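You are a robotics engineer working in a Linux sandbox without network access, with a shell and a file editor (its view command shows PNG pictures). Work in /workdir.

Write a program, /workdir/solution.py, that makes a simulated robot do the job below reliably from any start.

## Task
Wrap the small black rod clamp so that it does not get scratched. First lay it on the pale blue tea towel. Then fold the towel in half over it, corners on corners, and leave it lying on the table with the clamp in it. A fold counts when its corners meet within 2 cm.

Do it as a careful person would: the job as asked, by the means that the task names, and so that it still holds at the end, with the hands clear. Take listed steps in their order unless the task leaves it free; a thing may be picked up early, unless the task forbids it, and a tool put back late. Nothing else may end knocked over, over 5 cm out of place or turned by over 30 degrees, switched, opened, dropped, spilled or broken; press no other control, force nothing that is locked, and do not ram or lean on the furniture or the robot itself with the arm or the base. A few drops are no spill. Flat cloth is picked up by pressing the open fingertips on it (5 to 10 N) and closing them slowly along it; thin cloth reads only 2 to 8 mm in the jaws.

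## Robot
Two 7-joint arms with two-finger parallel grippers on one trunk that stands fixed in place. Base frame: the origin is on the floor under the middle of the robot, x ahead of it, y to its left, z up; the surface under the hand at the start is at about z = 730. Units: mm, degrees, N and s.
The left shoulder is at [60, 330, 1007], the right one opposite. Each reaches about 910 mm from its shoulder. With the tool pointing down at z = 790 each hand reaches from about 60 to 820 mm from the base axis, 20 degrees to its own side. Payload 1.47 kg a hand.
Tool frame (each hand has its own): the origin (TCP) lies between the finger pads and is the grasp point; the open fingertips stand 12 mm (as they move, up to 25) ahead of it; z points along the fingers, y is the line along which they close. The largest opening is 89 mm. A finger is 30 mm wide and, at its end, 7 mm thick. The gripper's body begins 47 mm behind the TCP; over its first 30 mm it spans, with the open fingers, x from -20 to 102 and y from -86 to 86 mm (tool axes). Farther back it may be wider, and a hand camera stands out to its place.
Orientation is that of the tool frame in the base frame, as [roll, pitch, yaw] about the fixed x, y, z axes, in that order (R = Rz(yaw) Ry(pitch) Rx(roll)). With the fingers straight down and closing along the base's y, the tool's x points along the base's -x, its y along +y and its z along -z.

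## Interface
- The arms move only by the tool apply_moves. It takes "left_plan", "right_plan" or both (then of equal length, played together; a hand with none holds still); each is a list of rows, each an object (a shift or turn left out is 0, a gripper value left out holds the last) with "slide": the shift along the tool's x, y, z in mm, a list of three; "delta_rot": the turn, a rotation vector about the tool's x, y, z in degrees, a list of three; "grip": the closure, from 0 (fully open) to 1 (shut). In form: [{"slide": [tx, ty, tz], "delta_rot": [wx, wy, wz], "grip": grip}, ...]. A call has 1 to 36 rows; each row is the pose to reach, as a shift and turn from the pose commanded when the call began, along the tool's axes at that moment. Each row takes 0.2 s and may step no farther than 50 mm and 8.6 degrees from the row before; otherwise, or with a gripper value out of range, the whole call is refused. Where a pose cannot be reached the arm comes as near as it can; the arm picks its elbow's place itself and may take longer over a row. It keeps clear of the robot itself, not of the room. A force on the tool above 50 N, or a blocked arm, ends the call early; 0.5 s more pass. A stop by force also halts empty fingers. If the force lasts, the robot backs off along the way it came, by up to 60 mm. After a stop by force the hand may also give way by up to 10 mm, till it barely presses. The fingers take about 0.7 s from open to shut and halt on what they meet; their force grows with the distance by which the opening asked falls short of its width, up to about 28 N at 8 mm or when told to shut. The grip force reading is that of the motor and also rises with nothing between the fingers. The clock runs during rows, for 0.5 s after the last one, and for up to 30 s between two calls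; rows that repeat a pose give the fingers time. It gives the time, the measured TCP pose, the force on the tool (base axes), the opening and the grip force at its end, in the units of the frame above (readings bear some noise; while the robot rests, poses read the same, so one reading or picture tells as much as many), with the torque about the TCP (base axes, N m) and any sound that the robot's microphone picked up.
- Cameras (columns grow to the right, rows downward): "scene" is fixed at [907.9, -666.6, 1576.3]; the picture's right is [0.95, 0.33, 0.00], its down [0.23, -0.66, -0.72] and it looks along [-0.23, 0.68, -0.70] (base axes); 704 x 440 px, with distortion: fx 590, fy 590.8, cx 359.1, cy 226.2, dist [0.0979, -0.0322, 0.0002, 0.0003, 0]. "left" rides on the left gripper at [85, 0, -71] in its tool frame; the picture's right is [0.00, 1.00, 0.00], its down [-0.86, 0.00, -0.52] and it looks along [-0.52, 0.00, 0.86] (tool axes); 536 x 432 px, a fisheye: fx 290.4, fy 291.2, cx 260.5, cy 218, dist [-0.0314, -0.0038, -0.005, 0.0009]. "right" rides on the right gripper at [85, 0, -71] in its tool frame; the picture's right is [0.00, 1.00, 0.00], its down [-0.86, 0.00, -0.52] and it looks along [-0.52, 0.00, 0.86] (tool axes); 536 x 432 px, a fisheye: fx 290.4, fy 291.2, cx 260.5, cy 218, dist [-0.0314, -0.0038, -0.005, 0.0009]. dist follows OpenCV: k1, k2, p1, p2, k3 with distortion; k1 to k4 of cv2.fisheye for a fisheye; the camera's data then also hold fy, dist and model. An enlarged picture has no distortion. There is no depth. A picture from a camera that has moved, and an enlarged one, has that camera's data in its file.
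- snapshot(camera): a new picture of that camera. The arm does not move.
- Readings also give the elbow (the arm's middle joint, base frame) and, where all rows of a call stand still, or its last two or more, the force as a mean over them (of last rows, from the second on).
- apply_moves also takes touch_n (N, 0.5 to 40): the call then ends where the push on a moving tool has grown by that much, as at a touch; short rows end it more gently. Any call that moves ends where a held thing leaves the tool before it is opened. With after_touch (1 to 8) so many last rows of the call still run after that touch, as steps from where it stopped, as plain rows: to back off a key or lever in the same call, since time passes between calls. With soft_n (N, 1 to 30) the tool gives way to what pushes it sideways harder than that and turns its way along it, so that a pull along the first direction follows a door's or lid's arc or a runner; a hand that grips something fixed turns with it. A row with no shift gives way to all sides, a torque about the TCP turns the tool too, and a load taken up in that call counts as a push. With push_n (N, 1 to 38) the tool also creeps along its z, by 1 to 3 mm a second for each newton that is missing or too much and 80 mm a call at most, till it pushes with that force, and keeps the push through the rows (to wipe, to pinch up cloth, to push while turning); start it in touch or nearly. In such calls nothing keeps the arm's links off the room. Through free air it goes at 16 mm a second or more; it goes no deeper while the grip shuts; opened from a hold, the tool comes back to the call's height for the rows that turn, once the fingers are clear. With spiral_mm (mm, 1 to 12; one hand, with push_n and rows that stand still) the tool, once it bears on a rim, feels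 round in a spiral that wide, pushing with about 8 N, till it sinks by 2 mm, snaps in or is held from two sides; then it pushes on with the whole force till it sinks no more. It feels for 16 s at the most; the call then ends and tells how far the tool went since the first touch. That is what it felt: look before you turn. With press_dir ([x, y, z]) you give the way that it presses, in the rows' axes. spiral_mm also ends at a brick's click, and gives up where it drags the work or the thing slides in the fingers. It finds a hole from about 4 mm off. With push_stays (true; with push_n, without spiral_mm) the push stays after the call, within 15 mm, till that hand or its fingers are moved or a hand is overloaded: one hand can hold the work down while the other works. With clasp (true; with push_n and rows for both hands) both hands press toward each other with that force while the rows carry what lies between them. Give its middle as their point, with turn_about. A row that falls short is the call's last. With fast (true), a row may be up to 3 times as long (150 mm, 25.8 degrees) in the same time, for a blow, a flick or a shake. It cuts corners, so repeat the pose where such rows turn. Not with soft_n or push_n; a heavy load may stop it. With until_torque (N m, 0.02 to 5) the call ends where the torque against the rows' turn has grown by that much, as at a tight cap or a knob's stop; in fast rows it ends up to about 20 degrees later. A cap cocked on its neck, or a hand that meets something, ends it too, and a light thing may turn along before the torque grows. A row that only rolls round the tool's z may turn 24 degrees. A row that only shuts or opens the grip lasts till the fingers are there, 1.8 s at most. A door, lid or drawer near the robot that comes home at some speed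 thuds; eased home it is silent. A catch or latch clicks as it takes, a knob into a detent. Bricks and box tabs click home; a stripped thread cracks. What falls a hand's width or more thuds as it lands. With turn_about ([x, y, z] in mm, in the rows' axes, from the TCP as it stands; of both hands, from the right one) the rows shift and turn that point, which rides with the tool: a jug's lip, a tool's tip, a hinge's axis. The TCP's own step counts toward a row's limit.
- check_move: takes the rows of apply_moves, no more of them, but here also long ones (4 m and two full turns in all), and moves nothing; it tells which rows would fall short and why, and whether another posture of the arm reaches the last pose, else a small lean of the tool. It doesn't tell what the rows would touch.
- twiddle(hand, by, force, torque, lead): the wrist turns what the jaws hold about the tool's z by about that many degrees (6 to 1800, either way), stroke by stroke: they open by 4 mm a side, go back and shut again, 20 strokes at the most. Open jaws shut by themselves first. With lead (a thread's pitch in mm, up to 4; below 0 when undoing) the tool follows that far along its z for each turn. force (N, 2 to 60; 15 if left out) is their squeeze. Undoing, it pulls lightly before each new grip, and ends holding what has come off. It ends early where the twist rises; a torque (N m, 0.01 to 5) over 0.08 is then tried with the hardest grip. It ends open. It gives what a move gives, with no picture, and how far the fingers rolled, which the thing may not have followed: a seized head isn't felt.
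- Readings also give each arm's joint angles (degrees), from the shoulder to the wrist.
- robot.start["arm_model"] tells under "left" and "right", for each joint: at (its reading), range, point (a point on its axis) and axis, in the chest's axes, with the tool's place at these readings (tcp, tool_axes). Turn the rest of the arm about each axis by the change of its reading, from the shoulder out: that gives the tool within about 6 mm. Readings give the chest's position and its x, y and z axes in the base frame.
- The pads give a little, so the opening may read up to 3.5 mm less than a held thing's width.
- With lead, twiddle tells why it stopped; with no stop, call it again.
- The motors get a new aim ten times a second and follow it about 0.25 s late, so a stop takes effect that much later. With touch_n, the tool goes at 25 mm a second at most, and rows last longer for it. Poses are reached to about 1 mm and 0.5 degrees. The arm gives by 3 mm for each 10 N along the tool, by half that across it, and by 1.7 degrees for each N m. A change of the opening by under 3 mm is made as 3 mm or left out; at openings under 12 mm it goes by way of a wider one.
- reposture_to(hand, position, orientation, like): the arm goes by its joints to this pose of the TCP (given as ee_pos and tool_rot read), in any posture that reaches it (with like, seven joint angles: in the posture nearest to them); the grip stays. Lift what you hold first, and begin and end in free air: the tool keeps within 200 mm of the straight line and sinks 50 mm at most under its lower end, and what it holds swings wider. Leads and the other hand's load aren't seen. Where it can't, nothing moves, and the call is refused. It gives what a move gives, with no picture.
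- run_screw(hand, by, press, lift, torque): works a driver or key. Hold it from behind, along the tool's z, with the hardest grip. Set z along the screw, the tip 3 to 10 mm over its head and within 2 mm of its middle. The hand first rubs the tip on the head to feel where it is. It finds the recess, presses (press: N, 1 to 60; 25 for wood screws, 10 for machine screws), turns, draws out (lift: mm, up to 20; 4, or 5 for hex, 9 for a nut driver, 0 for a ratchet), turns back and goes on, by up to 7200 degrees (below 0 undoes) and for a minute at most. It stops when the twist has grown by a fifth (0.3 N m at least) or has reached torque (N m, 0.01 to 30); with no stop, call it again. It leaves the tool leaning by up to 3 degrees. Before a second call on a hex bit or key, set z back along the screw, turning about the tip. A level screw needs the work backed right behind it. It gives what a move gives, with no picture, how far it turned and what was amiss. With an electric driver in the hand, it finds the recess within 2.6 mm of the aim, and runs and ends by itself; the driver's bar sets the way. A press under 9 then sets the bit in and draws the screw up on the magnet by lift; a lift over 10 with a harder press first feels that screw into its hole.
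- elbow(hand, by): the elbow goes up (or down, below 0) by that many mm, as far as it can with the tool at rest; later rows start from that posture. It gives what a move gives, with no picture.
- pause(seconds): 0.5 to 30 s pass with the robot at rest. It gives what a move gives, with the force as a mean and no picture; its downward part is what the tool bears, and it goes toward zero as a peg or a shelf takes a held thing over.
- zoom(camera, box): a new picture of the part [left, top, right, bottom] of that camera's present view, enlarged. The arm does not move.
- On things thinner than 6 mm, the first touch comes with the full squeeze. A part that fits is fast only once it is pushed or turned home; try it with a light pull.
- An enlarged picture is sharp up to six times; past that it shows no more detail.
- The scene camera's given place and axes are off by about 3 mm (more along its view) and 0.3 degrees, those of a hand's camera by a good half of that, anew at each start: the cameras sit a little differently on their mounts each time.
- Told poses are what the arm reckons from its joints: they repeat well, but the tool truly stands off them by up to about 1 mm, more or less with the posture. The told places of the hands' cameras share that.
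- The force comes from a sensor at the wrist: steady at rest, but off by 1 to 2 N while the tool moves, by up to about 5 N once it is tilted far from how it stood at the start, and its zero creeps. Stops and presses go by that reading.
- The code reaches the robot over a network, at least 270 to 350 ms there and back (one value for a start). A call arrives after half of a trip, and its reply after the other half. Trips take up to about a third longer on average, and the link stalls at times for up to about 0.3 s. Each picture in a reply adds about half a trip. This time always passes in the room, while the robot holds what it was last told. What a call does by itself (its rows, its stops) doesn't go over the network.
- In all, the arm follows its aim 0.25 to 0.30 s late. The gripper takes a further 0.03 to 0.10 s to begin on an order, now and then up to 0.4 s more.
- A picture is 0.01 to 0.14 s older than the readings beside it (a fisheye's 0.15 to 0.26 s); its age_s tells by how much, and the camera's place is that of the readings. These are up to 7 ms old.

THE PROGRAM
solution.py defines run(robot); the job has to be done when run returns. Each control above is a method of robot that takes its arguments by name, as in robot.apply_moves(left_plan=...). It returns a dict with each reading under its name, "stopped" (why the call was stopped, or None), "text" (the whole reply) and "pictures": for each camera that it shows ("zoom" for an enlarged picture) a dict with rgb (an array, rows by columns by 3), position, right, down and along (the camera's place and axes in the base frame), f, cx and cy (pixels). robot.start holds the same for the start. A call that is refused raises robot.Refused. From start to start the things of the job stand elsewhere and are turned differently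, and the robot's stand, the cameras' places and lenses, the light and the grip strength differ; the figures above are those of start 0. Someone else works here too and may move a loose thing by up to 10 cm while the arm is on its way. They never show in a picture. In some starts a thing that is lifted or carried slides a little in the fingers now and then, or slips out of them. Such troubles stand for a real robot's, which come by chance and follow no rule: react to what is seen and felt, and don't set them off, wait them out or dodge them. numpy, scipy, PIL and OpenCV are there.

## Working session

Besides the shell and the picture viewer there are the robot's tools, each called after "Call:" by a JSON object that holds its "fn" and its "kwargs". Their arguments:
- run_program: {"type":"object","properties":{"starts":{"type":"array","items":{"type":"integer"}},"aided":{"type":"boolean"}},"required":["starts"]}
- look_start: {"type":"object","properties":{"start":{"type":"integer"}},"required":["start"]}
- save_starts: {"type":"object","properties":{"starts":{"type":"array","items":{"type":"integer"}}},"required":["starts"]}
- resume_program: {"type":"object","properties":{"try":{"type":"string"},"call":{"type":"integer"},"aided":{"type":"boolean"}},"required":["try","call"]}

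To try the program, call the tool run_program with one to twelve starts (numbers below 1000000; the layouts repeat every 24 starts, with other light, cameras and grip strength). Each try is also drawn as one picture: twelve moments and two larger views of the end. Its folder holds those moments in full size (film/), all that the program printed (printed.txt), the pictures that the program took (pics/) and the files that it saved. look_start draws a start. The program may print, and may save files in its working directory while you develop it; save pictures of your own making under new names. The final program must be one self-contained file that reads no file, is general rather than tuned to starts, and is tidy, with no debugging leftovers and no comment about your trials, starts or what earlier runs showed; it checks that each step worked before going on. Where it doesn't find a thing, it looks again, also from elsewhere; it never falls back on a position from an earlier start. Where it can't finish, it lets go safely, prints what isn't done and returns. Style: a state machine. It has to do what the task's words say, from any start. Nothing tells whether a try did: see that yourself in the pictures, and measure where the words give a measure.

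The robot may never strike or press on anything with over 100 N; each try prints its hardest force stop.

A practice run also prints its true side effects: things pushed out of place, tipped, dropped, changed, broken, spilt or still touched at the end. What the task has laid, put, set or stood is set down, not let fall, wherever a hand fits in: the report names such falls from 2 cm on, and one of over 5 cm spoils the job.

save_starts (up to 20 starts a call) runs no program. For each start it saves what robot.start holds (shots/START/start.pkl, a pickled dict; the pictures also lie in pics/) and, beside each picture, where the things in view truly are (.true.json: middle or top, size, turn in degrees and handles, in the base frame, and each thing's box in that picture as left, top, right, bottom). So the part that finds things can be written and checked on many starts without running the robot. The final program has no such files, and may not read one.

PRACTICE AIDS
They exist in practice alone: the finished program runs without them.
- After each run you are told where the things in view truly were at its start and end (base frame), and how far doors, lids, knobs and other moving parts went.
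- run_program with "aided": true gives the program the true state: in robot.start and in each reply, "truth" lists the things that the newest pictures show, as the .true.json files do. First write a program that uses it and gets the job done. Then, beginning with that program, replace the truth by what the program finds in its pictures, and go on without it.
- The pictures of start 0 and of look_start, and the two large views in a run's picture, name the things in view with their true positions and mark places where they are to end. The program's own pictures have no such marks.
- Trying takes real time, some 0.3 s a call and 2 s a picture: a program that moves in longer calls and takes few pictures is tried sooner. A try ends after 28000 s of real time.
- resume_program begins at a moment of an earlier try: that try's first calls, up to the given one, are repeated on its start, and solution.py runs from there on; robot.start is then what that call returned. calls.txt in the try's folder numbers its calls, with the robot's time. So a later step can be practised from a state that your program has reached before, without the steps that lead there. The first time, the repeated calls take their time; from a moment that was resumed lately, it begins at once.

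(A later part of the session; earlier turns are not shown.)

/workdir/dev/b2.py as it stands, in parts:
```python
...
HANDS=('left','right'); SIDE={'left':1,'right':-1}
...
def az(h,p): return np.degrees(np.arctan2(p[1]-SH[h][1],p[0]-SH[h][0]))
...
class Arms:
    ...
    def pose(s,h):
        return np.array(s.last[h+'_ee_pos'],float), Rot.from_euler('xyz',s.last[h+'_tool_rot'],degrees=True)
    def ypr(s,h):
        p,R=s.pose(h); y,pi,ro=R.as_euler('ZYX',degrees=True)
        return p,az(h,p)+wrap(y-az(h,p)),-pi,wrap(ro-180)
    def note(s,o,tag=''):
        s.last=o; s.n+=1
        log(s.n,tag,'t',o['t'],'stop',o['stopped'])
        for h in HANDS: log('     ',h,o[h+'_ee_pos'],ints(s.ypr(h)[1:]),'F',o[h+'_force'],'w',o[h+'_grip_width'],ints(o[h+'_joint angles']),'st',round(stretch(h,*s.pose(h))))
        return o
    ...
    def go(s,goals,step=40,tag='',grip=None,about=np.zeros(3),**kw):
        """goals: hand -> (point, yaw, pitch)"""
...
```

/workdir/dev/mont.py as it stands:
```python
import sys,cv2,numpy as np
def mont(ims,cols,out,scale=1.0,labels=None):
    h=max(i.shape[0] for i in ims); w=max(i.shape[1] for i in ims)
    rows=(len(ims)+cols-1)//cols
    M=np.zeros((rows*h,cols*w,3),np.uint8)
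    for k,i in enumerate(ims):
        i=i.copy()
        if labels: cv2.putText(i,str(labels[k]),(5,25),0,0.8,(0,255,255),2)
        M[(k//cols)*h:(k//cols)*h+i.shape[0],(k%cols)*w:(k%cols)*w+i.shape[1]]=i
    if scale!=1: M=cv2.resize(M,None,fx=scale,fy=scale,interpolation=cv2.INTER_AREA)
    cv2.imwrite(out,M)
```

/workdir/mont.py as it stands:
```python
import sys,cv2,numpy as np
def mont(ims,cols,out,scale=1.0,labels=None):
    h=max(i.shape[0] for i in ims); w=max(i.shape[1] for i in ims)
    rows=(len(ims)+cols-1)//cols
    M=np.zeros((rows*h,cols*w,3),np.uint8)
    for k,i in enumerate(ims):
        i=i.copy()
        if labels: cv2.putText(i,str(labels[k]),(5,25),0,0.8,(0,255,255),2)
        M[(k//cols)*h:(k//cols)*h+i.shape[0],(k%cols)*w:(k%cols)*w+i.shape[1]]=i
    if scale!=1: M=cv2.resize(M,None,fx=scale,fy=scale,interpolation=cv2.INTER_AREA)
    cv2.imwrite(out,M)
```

```bash
cd /workdir && ls dev && cat dev/b2.py && cat dev/var.py && cat dev/clamp.py
```

```text
b2.py
base.py
clamp.py
e1.py
e10.py
e11.py
e12.py
e13.py
e14.py
e15.py
e2.py
e3.py
e4.py
e5.py
e6.py
e7.py
e8.py
e9.py
kin.py
mk.py
mont.py
show.py
t1.py
var.py
import numpy as np, cv2, pickle, json, builtins
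from scipy.spatial.transform import Rotation as Rot
np.set_printoptions(precision=1, suppress=True, linewidth=200)
HANDS=('left','right'); SIDE={'left':1,'right':-1}
SH={'left':np.array([60,330,1007.]),'right':np.array([60,-330,1007.])}
UP=np.array([0,0,1.])
def log(*a):
    with open('log.txt','a') as f: builtins.print(*a,file=f)
def wrap(a): return (a+180)%360-180
def rot(yaw,pitch=0.,roll=0.): return Rot.from_euler('ZYX',[yaw,-pitch,180+roll],degrees=True)
def az(h,p): return np.degrees(np.arctan2(p[1]-SH[h][1],p[0]-SH[h][0]))
def stretch(h,p,R):
    z=R.apply([0,0,1]); w=p-247*z-SH[h]; a=w@z
    return np.hypot(a,np.linalg.norm(w-a*z)-76)
def ints(a): return np.round(a).astype(int).tolist()
class Arms:
    def __init__(s,robot):
        s.r=robot; s.last=robot.start; s.truth=robot.start.get('truth'); s.n=0
    def pose(s,h):
        return np.array(s.last[h+'_ee_pos'],float), Rot.from_euler('xyz',s.last[h+'_tool_rot'],degrees=True)
    def ypr(s,h):
        p,R=s.pose(h); y,pi,ro=R.as_euler('ZYX',degrees=True)
        return p,az(h,p)+wrap(y-az(h,p)),-pi,wrap(ro-180)
    def note(s,o,tag=''):
        s.last=o; s.n+=1
        log(s.n,tag,'t',o['t'],'stop',o['stopped'])
        for h in HANDS: log('     ',h,o[h+'_ee_pos'],ints(s.ypr(h)[1:]),'F',o[h+'_force'],'w',o[h+'_grip_width'],ints(o[h+'_joint angles']),'st',round(stretch(h,*s.pose(h))))
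        return o
    def rows(s,h,way):
        p0,R0=s.pose(h); out=[]
        for p,R,g in way:
            r={'slide':[float(v) for v in R0.inv().apply(np.array(p)-p0)],'delta_rot':[float(v) for v in (R0.inv()*R).as_rotvec(degrees=True)]}
            if g is not None: r['grip']=float(g)
            out.append(r)
        return out
    def play(s,ways,tag='',**kw):
        n=len(next(iter(ways.values())))
        for i in range(0,n,36):
            o=s.note(s.r.apply_moves(**{h+'_plan':s.rows(h,w[i:i+36]) for h,w in ways.items()},**kw),tag)
            if o['stopped']:
                if tag!='touch': print('STOP',tag,o['stopped'][:70])
                break
        if not kw:
            e=[np.linalg.norm(s.pose(h)[0]-w[-1][0]) for h,w in ways.items()]
            if max(e)>7 and not o['stopped']: print('SHORT',tag,ints(e),[round(stretch(h,*w[-1][:2])) for h,w in ways.items()])
        return o
    def go(s,goals,step=40,tag='',grip=None,about=np.zeros(3),**kw):
        """goals: hand -> (point, yaw, pitch)"""
        n=1; S={}
        for h,(p,y,t,*r) in goals.items():
            r=r[0] if r else 0; p0,y0,t0,r0=s.ypr(h); p0=p0+s.pose(h)[1].apply(about); p=np.array(p,float); y=az(h,p)+wrap(y-az(h,p))
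            S[h]=(np.r_[p0,y0,t0,r0],np.r_[p,y,t,r])
            n=max(n,int(np.ceil(np.linalg.norm(p-p0)/step)),int(np.ceil(np.linalg.norm([y-y0,t-t0,r-r0])/7.5)))
        ways={h:[] for h in goals}
        for h,(a,b) in S.items():
            for k in range(1,n+1):
                q=a+(b-a)*k/n; R=rot(*q[3:]); ways[h].append((q[:3]-R.apply(about),R,grip))
        return s.play(ways,tag,**kw)
    def shift(s,d,**kw):
        return s.go({h:(s.ypr(h)[0]+d[h],*s.ypr(h)[1:]) for h in d},**kw)
    def thing(s,name):
        T=s.truth
        if isinstance(T,dict): T=T.get('things',T)
        return [t for t in T if t['name']==name]
    def corners(s,o=None):
        o=o or s.r.snapshot(camera='scene'); s.truth=o['truth']
        return np.array(s.thing('tea towel')[0]['own_corners'])
def save(name,pic):
    cv2.imwrite(name+'.png',pic['rgb'][...,::-1])
def project(pic,P):
    P=np.atleast_2d(np.array(P,float))-pic['position']
    x,y,z=P@pic['right'],P@pic['down'],P@pic['along']
    d=pic.get('dist')
    if pic.get('model')=='fisheye':
        r=np.hypot(x,y)+1e-9; t=np.arctan2(r,z); td=t*(1+d[0]*t**2+d[1]*t**4+d[2]*t**6+d[3]*t**8)
        u,v=x/r*td,y/r*td
    else:
        u,v=x/z,y/z
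        if d is not None:
            r2=u*u+v*v; k=1+d[0]*r2+d[1]*r2**2+d[4]*r2**3
            u,v=u*k+2*d[2]*u*v+d[3]*(r2+2*u*u),v*k+d[2]*(r2+2*v*v)+2*d[3]*u*v
    return np.stack([u*pic['f']+pic['cx'],v*pic.get('fy',pic['f'])+pic['cy']],-1)
def zoom_at(A,P,half,name):
    uv=project(A.r.start['pictures']['scene'],P)[0]
    box=[int(max(0,uv[0]-half*1.6)),int(max(0,uv[1]-half)),int(min(704,uv[0]+half*1.6)),int(min(440,uv[1]+half))]
    o=A.r.zoom(camera='scene',box=box); save(name,o['pictures']['zoom']); return o
def ortho(pic,c,u,half,res=1.0,z=731):
    v=np.array([-u[1],u[0],0]); g=np.arange(-half,half,res)
    P=np.array([c[0],c[1],z])-g[:,None,None]*u-g[None,:,None]*v
    uv=project(pic,P.reshape(-1,3)).reshape(len(g),len(g),2).astype(np.float32)
    return cv2.remap(pic['rgb'],uv[...,0],uv[...,1],cv2.INTER_CUBIC)
VAR={k:{} for k in range(40)}
VAR[2]=dict(dl=8); VAR[3]=dict(dl=21); VAR[6]=dict(dl=18,back=1); VAR[7]=dict(dl=14,pn=3,so=15); VAR[17]=dict(mode='h',dl=55); VAR[18]=dict(mode='h',dl=45); VAR[21]=dict(mode='h',dl=65)
def place_clamp(A,robot,goal,gy):
    h='left'
    A.go({'left':([430,330,1020],-160,0),'right':([430,-330,1020],160,0)},tag='out')
    for k in HANDS: A.note(robot.reposture_to(hand=k,position=[430,330*SIDE[k],1020],orientation=[180,0,0],like=[-40,10,45,125,-10,70,0]),'home')
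    def find():
        A.corners(); k=A.thing('rod clamp')
        if not k: A.truth=robot.snapshot(camera='left')['truth']; k=A.thing('rod clamp')
        return k[0]
    for tries in range(6):
        k=find(); p=np.array(k['centre'])
        a=az(h,p); y=a+(k['yaw']-a+90)%180-90
        lean=next(l for l in (0,5,10,15,20,25) if max(stretch(h,np.r_[q[:2],830],rot(yy,l)) for q,yy in((p,y),(goal,gy)))<625)
        off=-rot(y,lean).apply([0,0,1])*[20,20,0]
        A.go({h:(np.r_[p[:2],850],y,lean)},grip=0.45,tag='over clamp')
        if np.linalg.norm(find()['centre']-p)>3: continue
        A.go({h:(np.r_[p[:2],759+lean*.25]+off,y,lean)},tag='at clamp')
        A.play({h:[(*A.pose(h),1.0)]*2},'grip')
        if A.last['left_grip_width']<20 or A.shift({h:UP*34},step=9,tag='lift')['stopped']: A.shift({h:UP*100},grip=0.45); continue
        y=gy; g=goal-rot(y,lean).apply([0,0,1])*[20,20,0]
        if A.go({h:(np.r_[g[:2],793+lean*.25],y,lean)},step=20,tag='over goal')['stopped']: A.shift({h:UP*100},grip=0.45); continue
        A.go({h:(np.r_[g[:2],750],y,lean)},step=4,touch_n=4,tag='touch')
        A.play({h:[(*A.pose(h),0.55)]*2},'open')
        A.go({h:(np.r_[g[:2],840],y,lean)},tag='up'); return
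def closeup(A,h,P,name,half=70):
    pic=dict(A.r.start['pictures'][h]); p,R=A.pose(h)
    pic.update(position=p+R.apply([85,0,-71]),right=R.apply([0,1,0]),down=R.apply([-.857,0,-.515]),along=R.apply([-.515,0,.857]))
    uv=project(pic,P)[0]; r=290*half/np.linalg.norm(P-pic['position'])
    box=[int(max(0,uv[0]-r*1.24)),int(max(0,uv[1]-r)),int(min(536,uv[0]+r*1.24)),int(min(432,uv[1]+r))]
    try: o=A.r.zoom(camera=h,box=box); save(name,o['pictures']['zoom']); pickle.dump(o['pictures']['zoom'],open(name+'.pkl','wb'))
    except Exception as e: log('zoom failed',e)
```

```bash
cd /workdir && cat dev/e14.py && echo ------------- && cat dev/e15.py && cat dev/mk.py && cat dev/show.py
```

```text
DEF=dict(cu=60,sL=6,WL=40,sR=20,WR=32,t0=40,t1=-32,r1=-35,push=7,lift=45,arc=45,low=6,uL=-28,uR=-36,vb=8,mode='cc',dl=14,so=11,Wc=36,pn=5,slack=4,ow=24,bz=13,end=0,endz=3,press=3,owR=24)
def run(robot):
    A=Arms(robot)
    V=dict(DEF,**VAR[start_id(robot)]); print(VAR[start_id(robot)],end=' ')
    C=A.corners(robot.start); c=C.mean(0)
    u=(C[0]+C[3]-C[1]-C[2]); u/=np.linalg.norm(u)
    place_clamp(A,robot,c+u*V['cu'],np.degrees(np.arctan2(u[1],u[0]))-90)
    C=A.corners(); N={'left':C[1],'right':C[2]}
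    u=(C[0]+C[3]-C[1]-C[2]); u/=np.linalg.norm(u); v=np.array([-u[1],u[0],0]); yaw=np.degrees(np.arctan2(u[1],u[0]))
    B=np.stack([u,v,UP]); S=SIDE; L,Rr=HANDS
    f=lambda M:str(ints(np.array(M)@B.T)).replace(' ','').replace('[[','').replace(']]','').replace('],[','|')
    err=lambda K:f([K[1]-K[0],K[2]-K[3]])
    width=lambda:[A.last[h+'_grip_width'] for h in HANDS]
    inw={h:(u-v*S[h])/2**.5 for h in HANDS}; outw={h:(u+v*S[h])/2**.5 for h in HANDS}
    TIP={L:np.array([0,0,24.]),Rr:np.array([-15,0,24.])}; W={L:V['WL'],Rr:V['WR']}
    def tip(h): p,R=A.pose(h); return p+R.apply(TIP[h])
    def go(P,O,**kw): A.go({h:(P[h]-rot(*O[h]).apply(TIP[h]),*O[h]) for h in P},**kw)
    def path(P1,O0,O1,n,arc=0,early=1,tag=''):
        P0={h:tip(h) for h in HANDS}; ways={h:[] for h in HANDS}
        for s in np.linspace(0,1,n+1)[1:]:
            for h in HANDS:
                R=rot(*(O0[h]+(O1[h]-O0[h])*min(1,s*early)))
                ways[h].append((P0[h]+(P1[h]-P0[h])*s+UP*arc*np.sin(np.pi*s)-R.apply(TIP[h]),R,None))
        return A.play(ways,tag)
    O0={L:np.array([yaw-135,0,0]),Rr:np.array([yaw+45,V['t0'],0])}
    G={L:N[L]+inw[L]*(V['sL']+W[L]/2),Rr:N[Rr]+inw[Rr]*V['sR']}
    go({h:G[h]+UP*130 for h in HANDS},{h:O0[h]*[1,.3,1] for h in HANDS},tag='above')
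    go({h:G[h]+UP*100 for h in HANDS},O0,tag='above')
    A.play({h:[(*A.pose(h),1-W[h]/89)] for h in HANDS},'width')
    go({h:G[h]+UP*5 for h in HANDS},O0,tag='near')
    pd=lambda h:[float(x) for x in A.pose(h)[1].inv().apply(-UP)]
    A.play({Rr:[(*A.pose(Rr),None)]*8},push_n=V['push'],press_dir=pd(Rr),push_stays=True,tag='press')
    for h in HANDS:
        if h==L: A.play({h:[(*A.pose(h),None)]*8},push_n=V['push'],press_dir=pd(h),tag='press')
        sh=inw[L]*W[L]/2 if h==L else np.zeros(3)
        A.play({h:[(A.pose(h)[0]+sh*s,A.pose(h)[1],1-W[h]/89*(1-s)) for s in list(np.linspace(0,1,13)[1:])+[1,1]]},push_n=V['push'],press_dir=pd(h),tag='close')
    K=A.corners(); print(width(),'moved',f((K-C)[1:3]),end=' ')
    O1={L:O0[L]+[22,0,0],Rr:np.array([yaw+23,0,0])}
    span=(tip(L)-tip(Rr))@v-V['slack']
    A.shift({h:UP*15-v*S[h]*V['slack']/2 for h in HANDS},step=5,tag='lift')
    path({h:tip(h)+UP*(V['lift']-15) for h in HANDS},O0,O1,10,tag='pitch')
    K=A.corners()
    if min(width())<0.3: print('lost',width()); return
    O2={L:O0[L]+[90,0,V['r1']],Rr:np.array([yaw-45,V['t1'],0])}
    sI=(V['sL']+W[L])/2**.5
    def ends(K):
        w=K[0]-K[3]; w/=np.linalg.norm(w); n=np.cross(w,UP)
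        l=K[0]-w*(sI+V['slack']/2-V['vb'])
        return {L:np.r_[(l+n*(V['uL']+32.5-sI))[:2],731+V['low']+4],Rr:np.r_[(l-w*span+n*V['uR'])[:2],731+V['low']+30*np.sin(np.radians(-V['t1']))]}
    E=ends(K)
    drag=next(d for d in range(0,300,5) if max(stretch(h,E[h]-u*(d-5)+outw[h]*40+UP*15-rot(*O2[h]).apply(TIP[h]),rot(*O2[h])) for h in HANDS)<638)
    path({h:tip(h)-u*drag for h in HANDS},O1,O1,max(2,drag//12),tag='drag')
    K1=A.corners(); E=ends(K1); log('span',span,np.linalg.norm((E[L]-E[Rr])[:2]))
    path(E,O1,O2,24,V['arc'],1.5,'carry')
    K=A.corners(); print('T',round(A.last['right_force'][1]),'held',err(K),end=' '); log('corners',K,'bottom moved',f((K-K1)[[0,3]]))
    ways={h:[] for h in HANDS}
    for s in np.linspace(0,1,3):
        w=12+(V['ow']-12)*s; ways[L].append((A.pose(L)[0]+A.pose(L)[1].apply([0,w/2,0]),A.pose(L)[1],1-w/89)); ways[Rr].append((*A.pose(Rr),1-(12+(V['owR']-12)*s)/89))
    A.play(ways,'open')
    A.shift({h:outw[h]*40+UP*15 for h in HANDS},step=6,tag='leave')
    TIP[Rr]=TIP[L]; o={h:np.array([yaw-45,0,0]) for h in HANDS}
    go({h:tip(h)+UP*45 for h in HANDS},o,step=15,tag='leave')
    K=A.corners(); print('FOLD',err(K),end=' '); log('corners',K)
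    F={L:K[0],Rr:K[3]}
    Wc=V['Wc']; off={L:V['so']+Wc/2,Rr:15}
    def at(s,z,hs=HANDS,**kw): go({h:F[h]-outw[h]*(s+off[h])+UP*z for h in hs},o,**kw)
    A.play({L:[(*A.pose(L),1-Wc/89)],Rr:[(*A.pose(Rr),1)]},'width')
    if V['mode']=='cc':
        at(60,60); at(60,V['bz']+1); at(16,V['bz'],step=6); at(0,V['endz'],step=4); print('br',err(A.corners()),end=' ')
        A.play({L:[(*A.pose(L),None)]*5},push_n=V['pn'],tag='press')
        A.play({L:[(A.pose(L)[0]-outw[L]*d/2,A.pose(L)[1],1-(Wc-d)/89) for d in np.linspace(3.5,V['dl'],int(V['dl']/3.4))]},push_n=V['pn'],tag='tent')
        print('tent',err(A.corners()),end=' '); closeup(A,L,tip(L),'dl',60)
        if V.get('back'): A.play({L:[(A.pose(L)[0]+outw[L]*d/2,A.pose(L)[1],1-(Wc-V['dl']+d)/89) for d in np.linspace(3.5,V['dl'],int(V['dl']/3.4))]},push_n=V['pn'],tag='untent')
    else:
        at(60,60,[Rr]); at(60,14,[Rr]); at(16,13,[Rr],step=6); at(0,3,[Rr],step=4); at(0,60,[Rr])
        K=A.corners(); H=np.r_[(K[1]+outw[L]*5)[:2],731]
        go({L:H+UP*60},o); go({L:H+UP*9},o,step=10); closeup(A,L,tip(L),'dl',60)
        A.play({L:[(*A.pose(L),1)]},'grip'); print('regrip',width()[0],end=' ')
        o2={L:o[L]+[0,0,-V['dl']]}
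        go({L:H+UP*60-outw[L]*25},o2,step=8); print('up',err(A.corners()),end=' ')
        o2={L:o[L]+[0,0,-40]}
        go({L:F[L]-outw[L]*19+UP*14},o2,step=8); print('down',err(A.corners()),end=' ')
        A.play({L:[(A.pose(L)[0]+A.pose(L)[1].apply([0,8,0]),A.pose(L)[1],1-16/89)]},'open')
        A.shift({L:outw[L]*35+UP*10},step=6)
    A.shift({h:UP*60 for h in HANDS},step=10); K=A.corners(); print('END',err(K)); log('corners',K)
    A.go({h:(F[h]+UP*100-u*45+v*S[h]*10,yaw,0) for h in HANDS},grip=0,tag='look')
    for h in HANDS: closeup(A,h,F[h]-outw[h]*40,'c'+h[0],80)
-------------
def run(robot):
    A=Arms(robot); data={}
    def shot(tag,cams):
        for c in cams:
            o=robot.snapshot(camera=c); data[tag+'_'+c]=dict(o['pictures'][c],truth=o['truth'],poses={h:(o[h+'_ee_pos'],o[h+'_tool_rot']) for h in HANDS})
    A.go({h:(np.r_[A.pose(h)[0][:2],1050],*A.ypr(h)[1:]) for h in HANDS},tag='up')
    A.go({'left':([430,330,1060],-160,0),'right':([430,-330,1060],160,0)},tag='out')
    for k in HANDS: A.note(robot.reposture_to(hand=k,position=[430,330*SIDE[k],1060],orientation=[180,0,0],like=[-40,10,45,125,-10,70,0]),'home')
    A.go({'left':([510,260,1070],0,25),'right':([510,-200,1070],0,25)},tag='survey')
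    shot('survey',['scene','left','right'])
    T=data['survey_left']['truth']+data['survey_right']['truth']
    p=np.array([t for t in T if t['name']=='rod clamp'][0]['centre'])
    A.go({'left':(np.r_[p[:2]-[30,0],930],0,15),'right':([400,-380,1060],0,0)},tag='over'); shot('over',['left'])
    k=[t for t in data['over_left']['truth'] if t['name']=='rod clamp'][0]; p=np.array(k['centre']); a=az('left',p); y=a+(k['yaw']-a+90)%180-90
    A.go({'left':(np.r_[p[:2],850],y,10 if p[0]>650 else 0)},grip=0.3,tag='near'); shot('near',['left'])
    pic=robot.zoom(camera='left',box=[160,130,360,330])['pictures']['zoom']; data['zoom_left']=dict(pic,truth=data['near_left']['truth'])
    pickle.dump(data,open('data.pkl','wb'))
import sys,pickle,glob,os
ids={}
for d in glob.glob('shots/*'):
    s=pickle.load(open(d+'/start.pkl','rb'))
    ids[tuple(round(float(x),1) for x in s['pictures']['scene']['position'])]=int(os.path.basename(d))
src='IDS=%r\n'%ids+'def start_id(robot): return IDS.get(tuple(round(float(x),1) for x in robot.start["pictures"]["scene"]["position"]))\n'
for f in sys.argv[1:]: src+=open(f).read()+'\n'
open('solution.py','w').write(src)
import sys,glob,re
from mont import *
run=sys.argv[1]; names=sys.argv[2].split(','); cols=int(sys.argv[3]); sc=float(sys.argv[4])
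ds=sorted(glob.glob(f'runs/{run}_start*'),key=lambda d:int(d.split('start')[-1]))
if len(sys.argv)>5: ds=[f'runs/{run}_start{k}' for k in sys.argv[5].split(',')]
ims=[];lab=[]
for d in ds:
    for n in names:
        f=glob.glob(f'{d}/{n}.png')
        im=cv2.imread(sorted(f)[-1]) if f else None
        ims.append(im if im is not None else np.zeros((9,9,3),np.uint8)); lab.append(d.split('start')[-1]+' '+n)
mont(ims,cols,'v/a.png',sc,lab)
```

```bash
cd /workdir && cat > dev/e15.py <<'EOF'
def run(robot):
    A=Arms(robot); data={}
    def shot(tag,cams):
        for c in cams:
            o=robot.snapshot(camera=c); data[tag+'_'+c]=dict(o['pictures'][c],truth=o['truth'])
    try:
        A.go({h:(np.r_[A.pose(h)[0][:2],1060],*A.ypr(h)[1:]) for h in HANDS},tag='up')
        for k in HANDS: A.note(robot.reposture_to(hand=k,position=[400,330*SIDE[k],1080],orientation=[180,0,0],like=[-40,10,45,125,-10,70,0]),'home')
        shot('home',['scene','left','right'])
        A.go({'left':([510,260,1070],0,25),'right':([510,-200,1070],0,25)},tag='survey')
        shot('survey',['scene','left','right'])
        T=data['survey_left']['truth']+data['survey_right']['truth']
        p=np.array([t for t in T if t['name']=='rod clamp'][0]['centre'])
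        A.go({'left':(np.r_[p[:2]-[30,0],930],0,15),'right':([400,-380,1060],0,0)},tag='over'); shot('over',['left'])
        k=[t for t in data['over_left']['truth'] if t['name']=='rod clamp'][0]; p=np.array(k['centre']); a=az('left',p); y=a+(k['yaw']-a+90)%180-90
        A.go({'left':(np.r_[p[:2],850],y,10 if p[0]>650 else 0)},grip=0.3,tag='near'); shot('near',['left'])
        pic=robot.zoom(camera='left',box=[160,130,360,330])['pictures']['zoom']; data['zoom_left']=dict(pic,truth=data['near_left']['truth'])
    except Exception as e: print('ERR',repr(e)[:200])
    pickle.dump(data,open('data.pkl','wb'))
EOF
python3 dev/mk.py dev/b2.py dev/var.py dev/clamp.py dev/e15.py; python3 - <<'EOF'
import pickle,numpy as np
for k in range(24):
    s=pickle.load(open(f'shots/{k}/start.pkl','rb'))
    print(k,[round(x) for x in s['left_ee_pos']],[round(x) for x in s['left_tool_rot']],[round(x) for x in s['right_ee_pos']],[round(x) for x in s['right_tool_rot']],[round(x) for x in s['pictures']['scene']['position']])
EOF
```

```text
0 [605, 151, 951] [-180, 0, 180] [469, -266, 958] [180, 0, -180] [908, -667, 1576]
1 [485, 224, 930] [180, 0, 180] [564, -251, 946] [-180, 0, 180] [924, 1480, 1805]
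2 [428, 176, 1012] [180, 0, 180] [440, -145, 992] [-180, 0, 180] [906, -366, 1854]
3 [479, 238, 935] [-180, 0, 180] [431, -169, 1008] [-180, 0, 180] [1074, -368, 1782]
4 [485, 225, 1005] [-180, 0, 180] [425, -184, 1024] [-180, 0, -180] [1032, 953, 1771]
5 [322, 633, 1040] [180, 0, 180] [556, -195, 964] [-180, 0, 180] [1055, 1159, 2155]
6 [475, 244, 967] [180, 0, -180] [438, -149, 1004] [-180, 0, 180] [909, -704, 1993]
7 [400, 232, 1036] [-180, 0, 180] [448, -116, 1005] [-180, 0, 180] [1038, -340, 1819]
8 [535, 342, 967] [-180, 0, 180] [504, -97, 987] [180, 0, 180] [951, 1560, 1839]
9 [405, 224, 1040] [180, 0, 180] [428, -176, 1008] [-180, 0, -180] [818, -424, 1802]
10 [440, 141, 1040] [180, 0, 180] [496, -300, 987] [-180, 0, 180] [431, 1171, 1636]
11 [420, 196, 1027] [180, 0, 180] [579, -222, 946] [-180, 0, -180] [1117, 919, 1838]
12 [400, 234, 1040] [-180, 0, -180] [433, -162, 1016] [180, 0, -180] [968, -405, 1815]
13 [426, 181, 1020] [180, 0, 180] [425, -184, 1009] [-180, 0, 180] [976, -441, 1789]
14 [434, 160, 1036] [-180, 0, 180] [470, -197, 977] [180, 0, 180] [1095, 984, 1784]
15 [522, 749, 946] [180, 0, -180] [560, -201, 961] [180, 0, 180] [484, 1222, 1598]
16 [349, 606, 1002] [-180, 0, 180] [520, -202, 987] [-180, 0, 180] [352, 1131, 1725]
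17 [432, 165, 1016] [-180, 0, 180] [610, -252, 960] [-180, 0, 180] [981, -568, 1658]
18 [583, 262, 992] [-180, 0, 180] [436, -155, 1020] [180, 0, 180] [1012, 1260, 1494]
19 [466, 171, 1029] [180, 0, -180] [562, -288, 933] [180, 0, 180] [1146, 1112, 1659]
20 [503, 205, 953] [-180, 0, 180] [553, -263, 979] [-180, 0, 180] [1042, 1121, 1608]
21 [323, 632, 1040] [-180, 0, -180] [587, -205, 946] [-180, 0, -180] [862, 998, 1838]
22 [427, 279, 1013] [-180, 0, -180] [455, -83, 1030] [-180, 0, -180] [891, -806, 1905]
23 [327, 628, 988] [-180, 0, -180] [433, -164, 1030] [-180, 0, -180] [784, 1318, 1526]
```

Call:
{"fn": "run_program", "kwargs": {"starts": [8], "aided": true}}

```text
start 8: the program ran to its end; ended at 22 s after 15 calls; force stops 0; side effects: none; picture: runs/025_start8/film.png
truly, at the start (base frame, mm): rod clamp middle [372.0, 387.0, 742.0], turned -91.0 degrees; tea towel middle [599.0, -1.0, 731.0], its own corners [[728.0, 179.0, 731.0], [430.0, 129.0, 731.0], [475.0, -172.0, 731.0], [773.0, -121.0, 731.0]], 100% lying open; tea table top top [715.0, 350.0, 730.0], turned -90.0 degrees; mug middle [520.0, 421.0, 777.0], turned -140.0 degrees; mug middle [700.0, 491.0, 777.0], turned -100.0 degrees; mug middle [550.0, 591.0, 777.0], turned 180.0 degrees; flask cup middle [900.0, 450.0, 962.0], turned -90.0 degrees; vacuum flask middle [900.0, 450.0, 856.0], turned -90.0 degrees
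truly, at the end (base frame, mm): rod clamp middle [372.0, 387.0, 742.0], turned -91.0 degrees; tea towel middle [599.0, -1.0, 731.0], its own corners [[728.0, 179.0, 731.0], [430.0, 129.0, 731.0], [475.0, -172.0, 731.0], [773.0, -121.0, 731.0]], 100% lying open; tea table top top [715.0, 350.0, 730.0], turned -90.0 degrees; mug middle [520.0, 421.0, 777.0], turned -140.0 degrees; mug middle [550.0, 591.0, 777.0], turned 180.0 degrees; mug middle [700.0, 491.0, 777.0], turned -100.0 degrees
```

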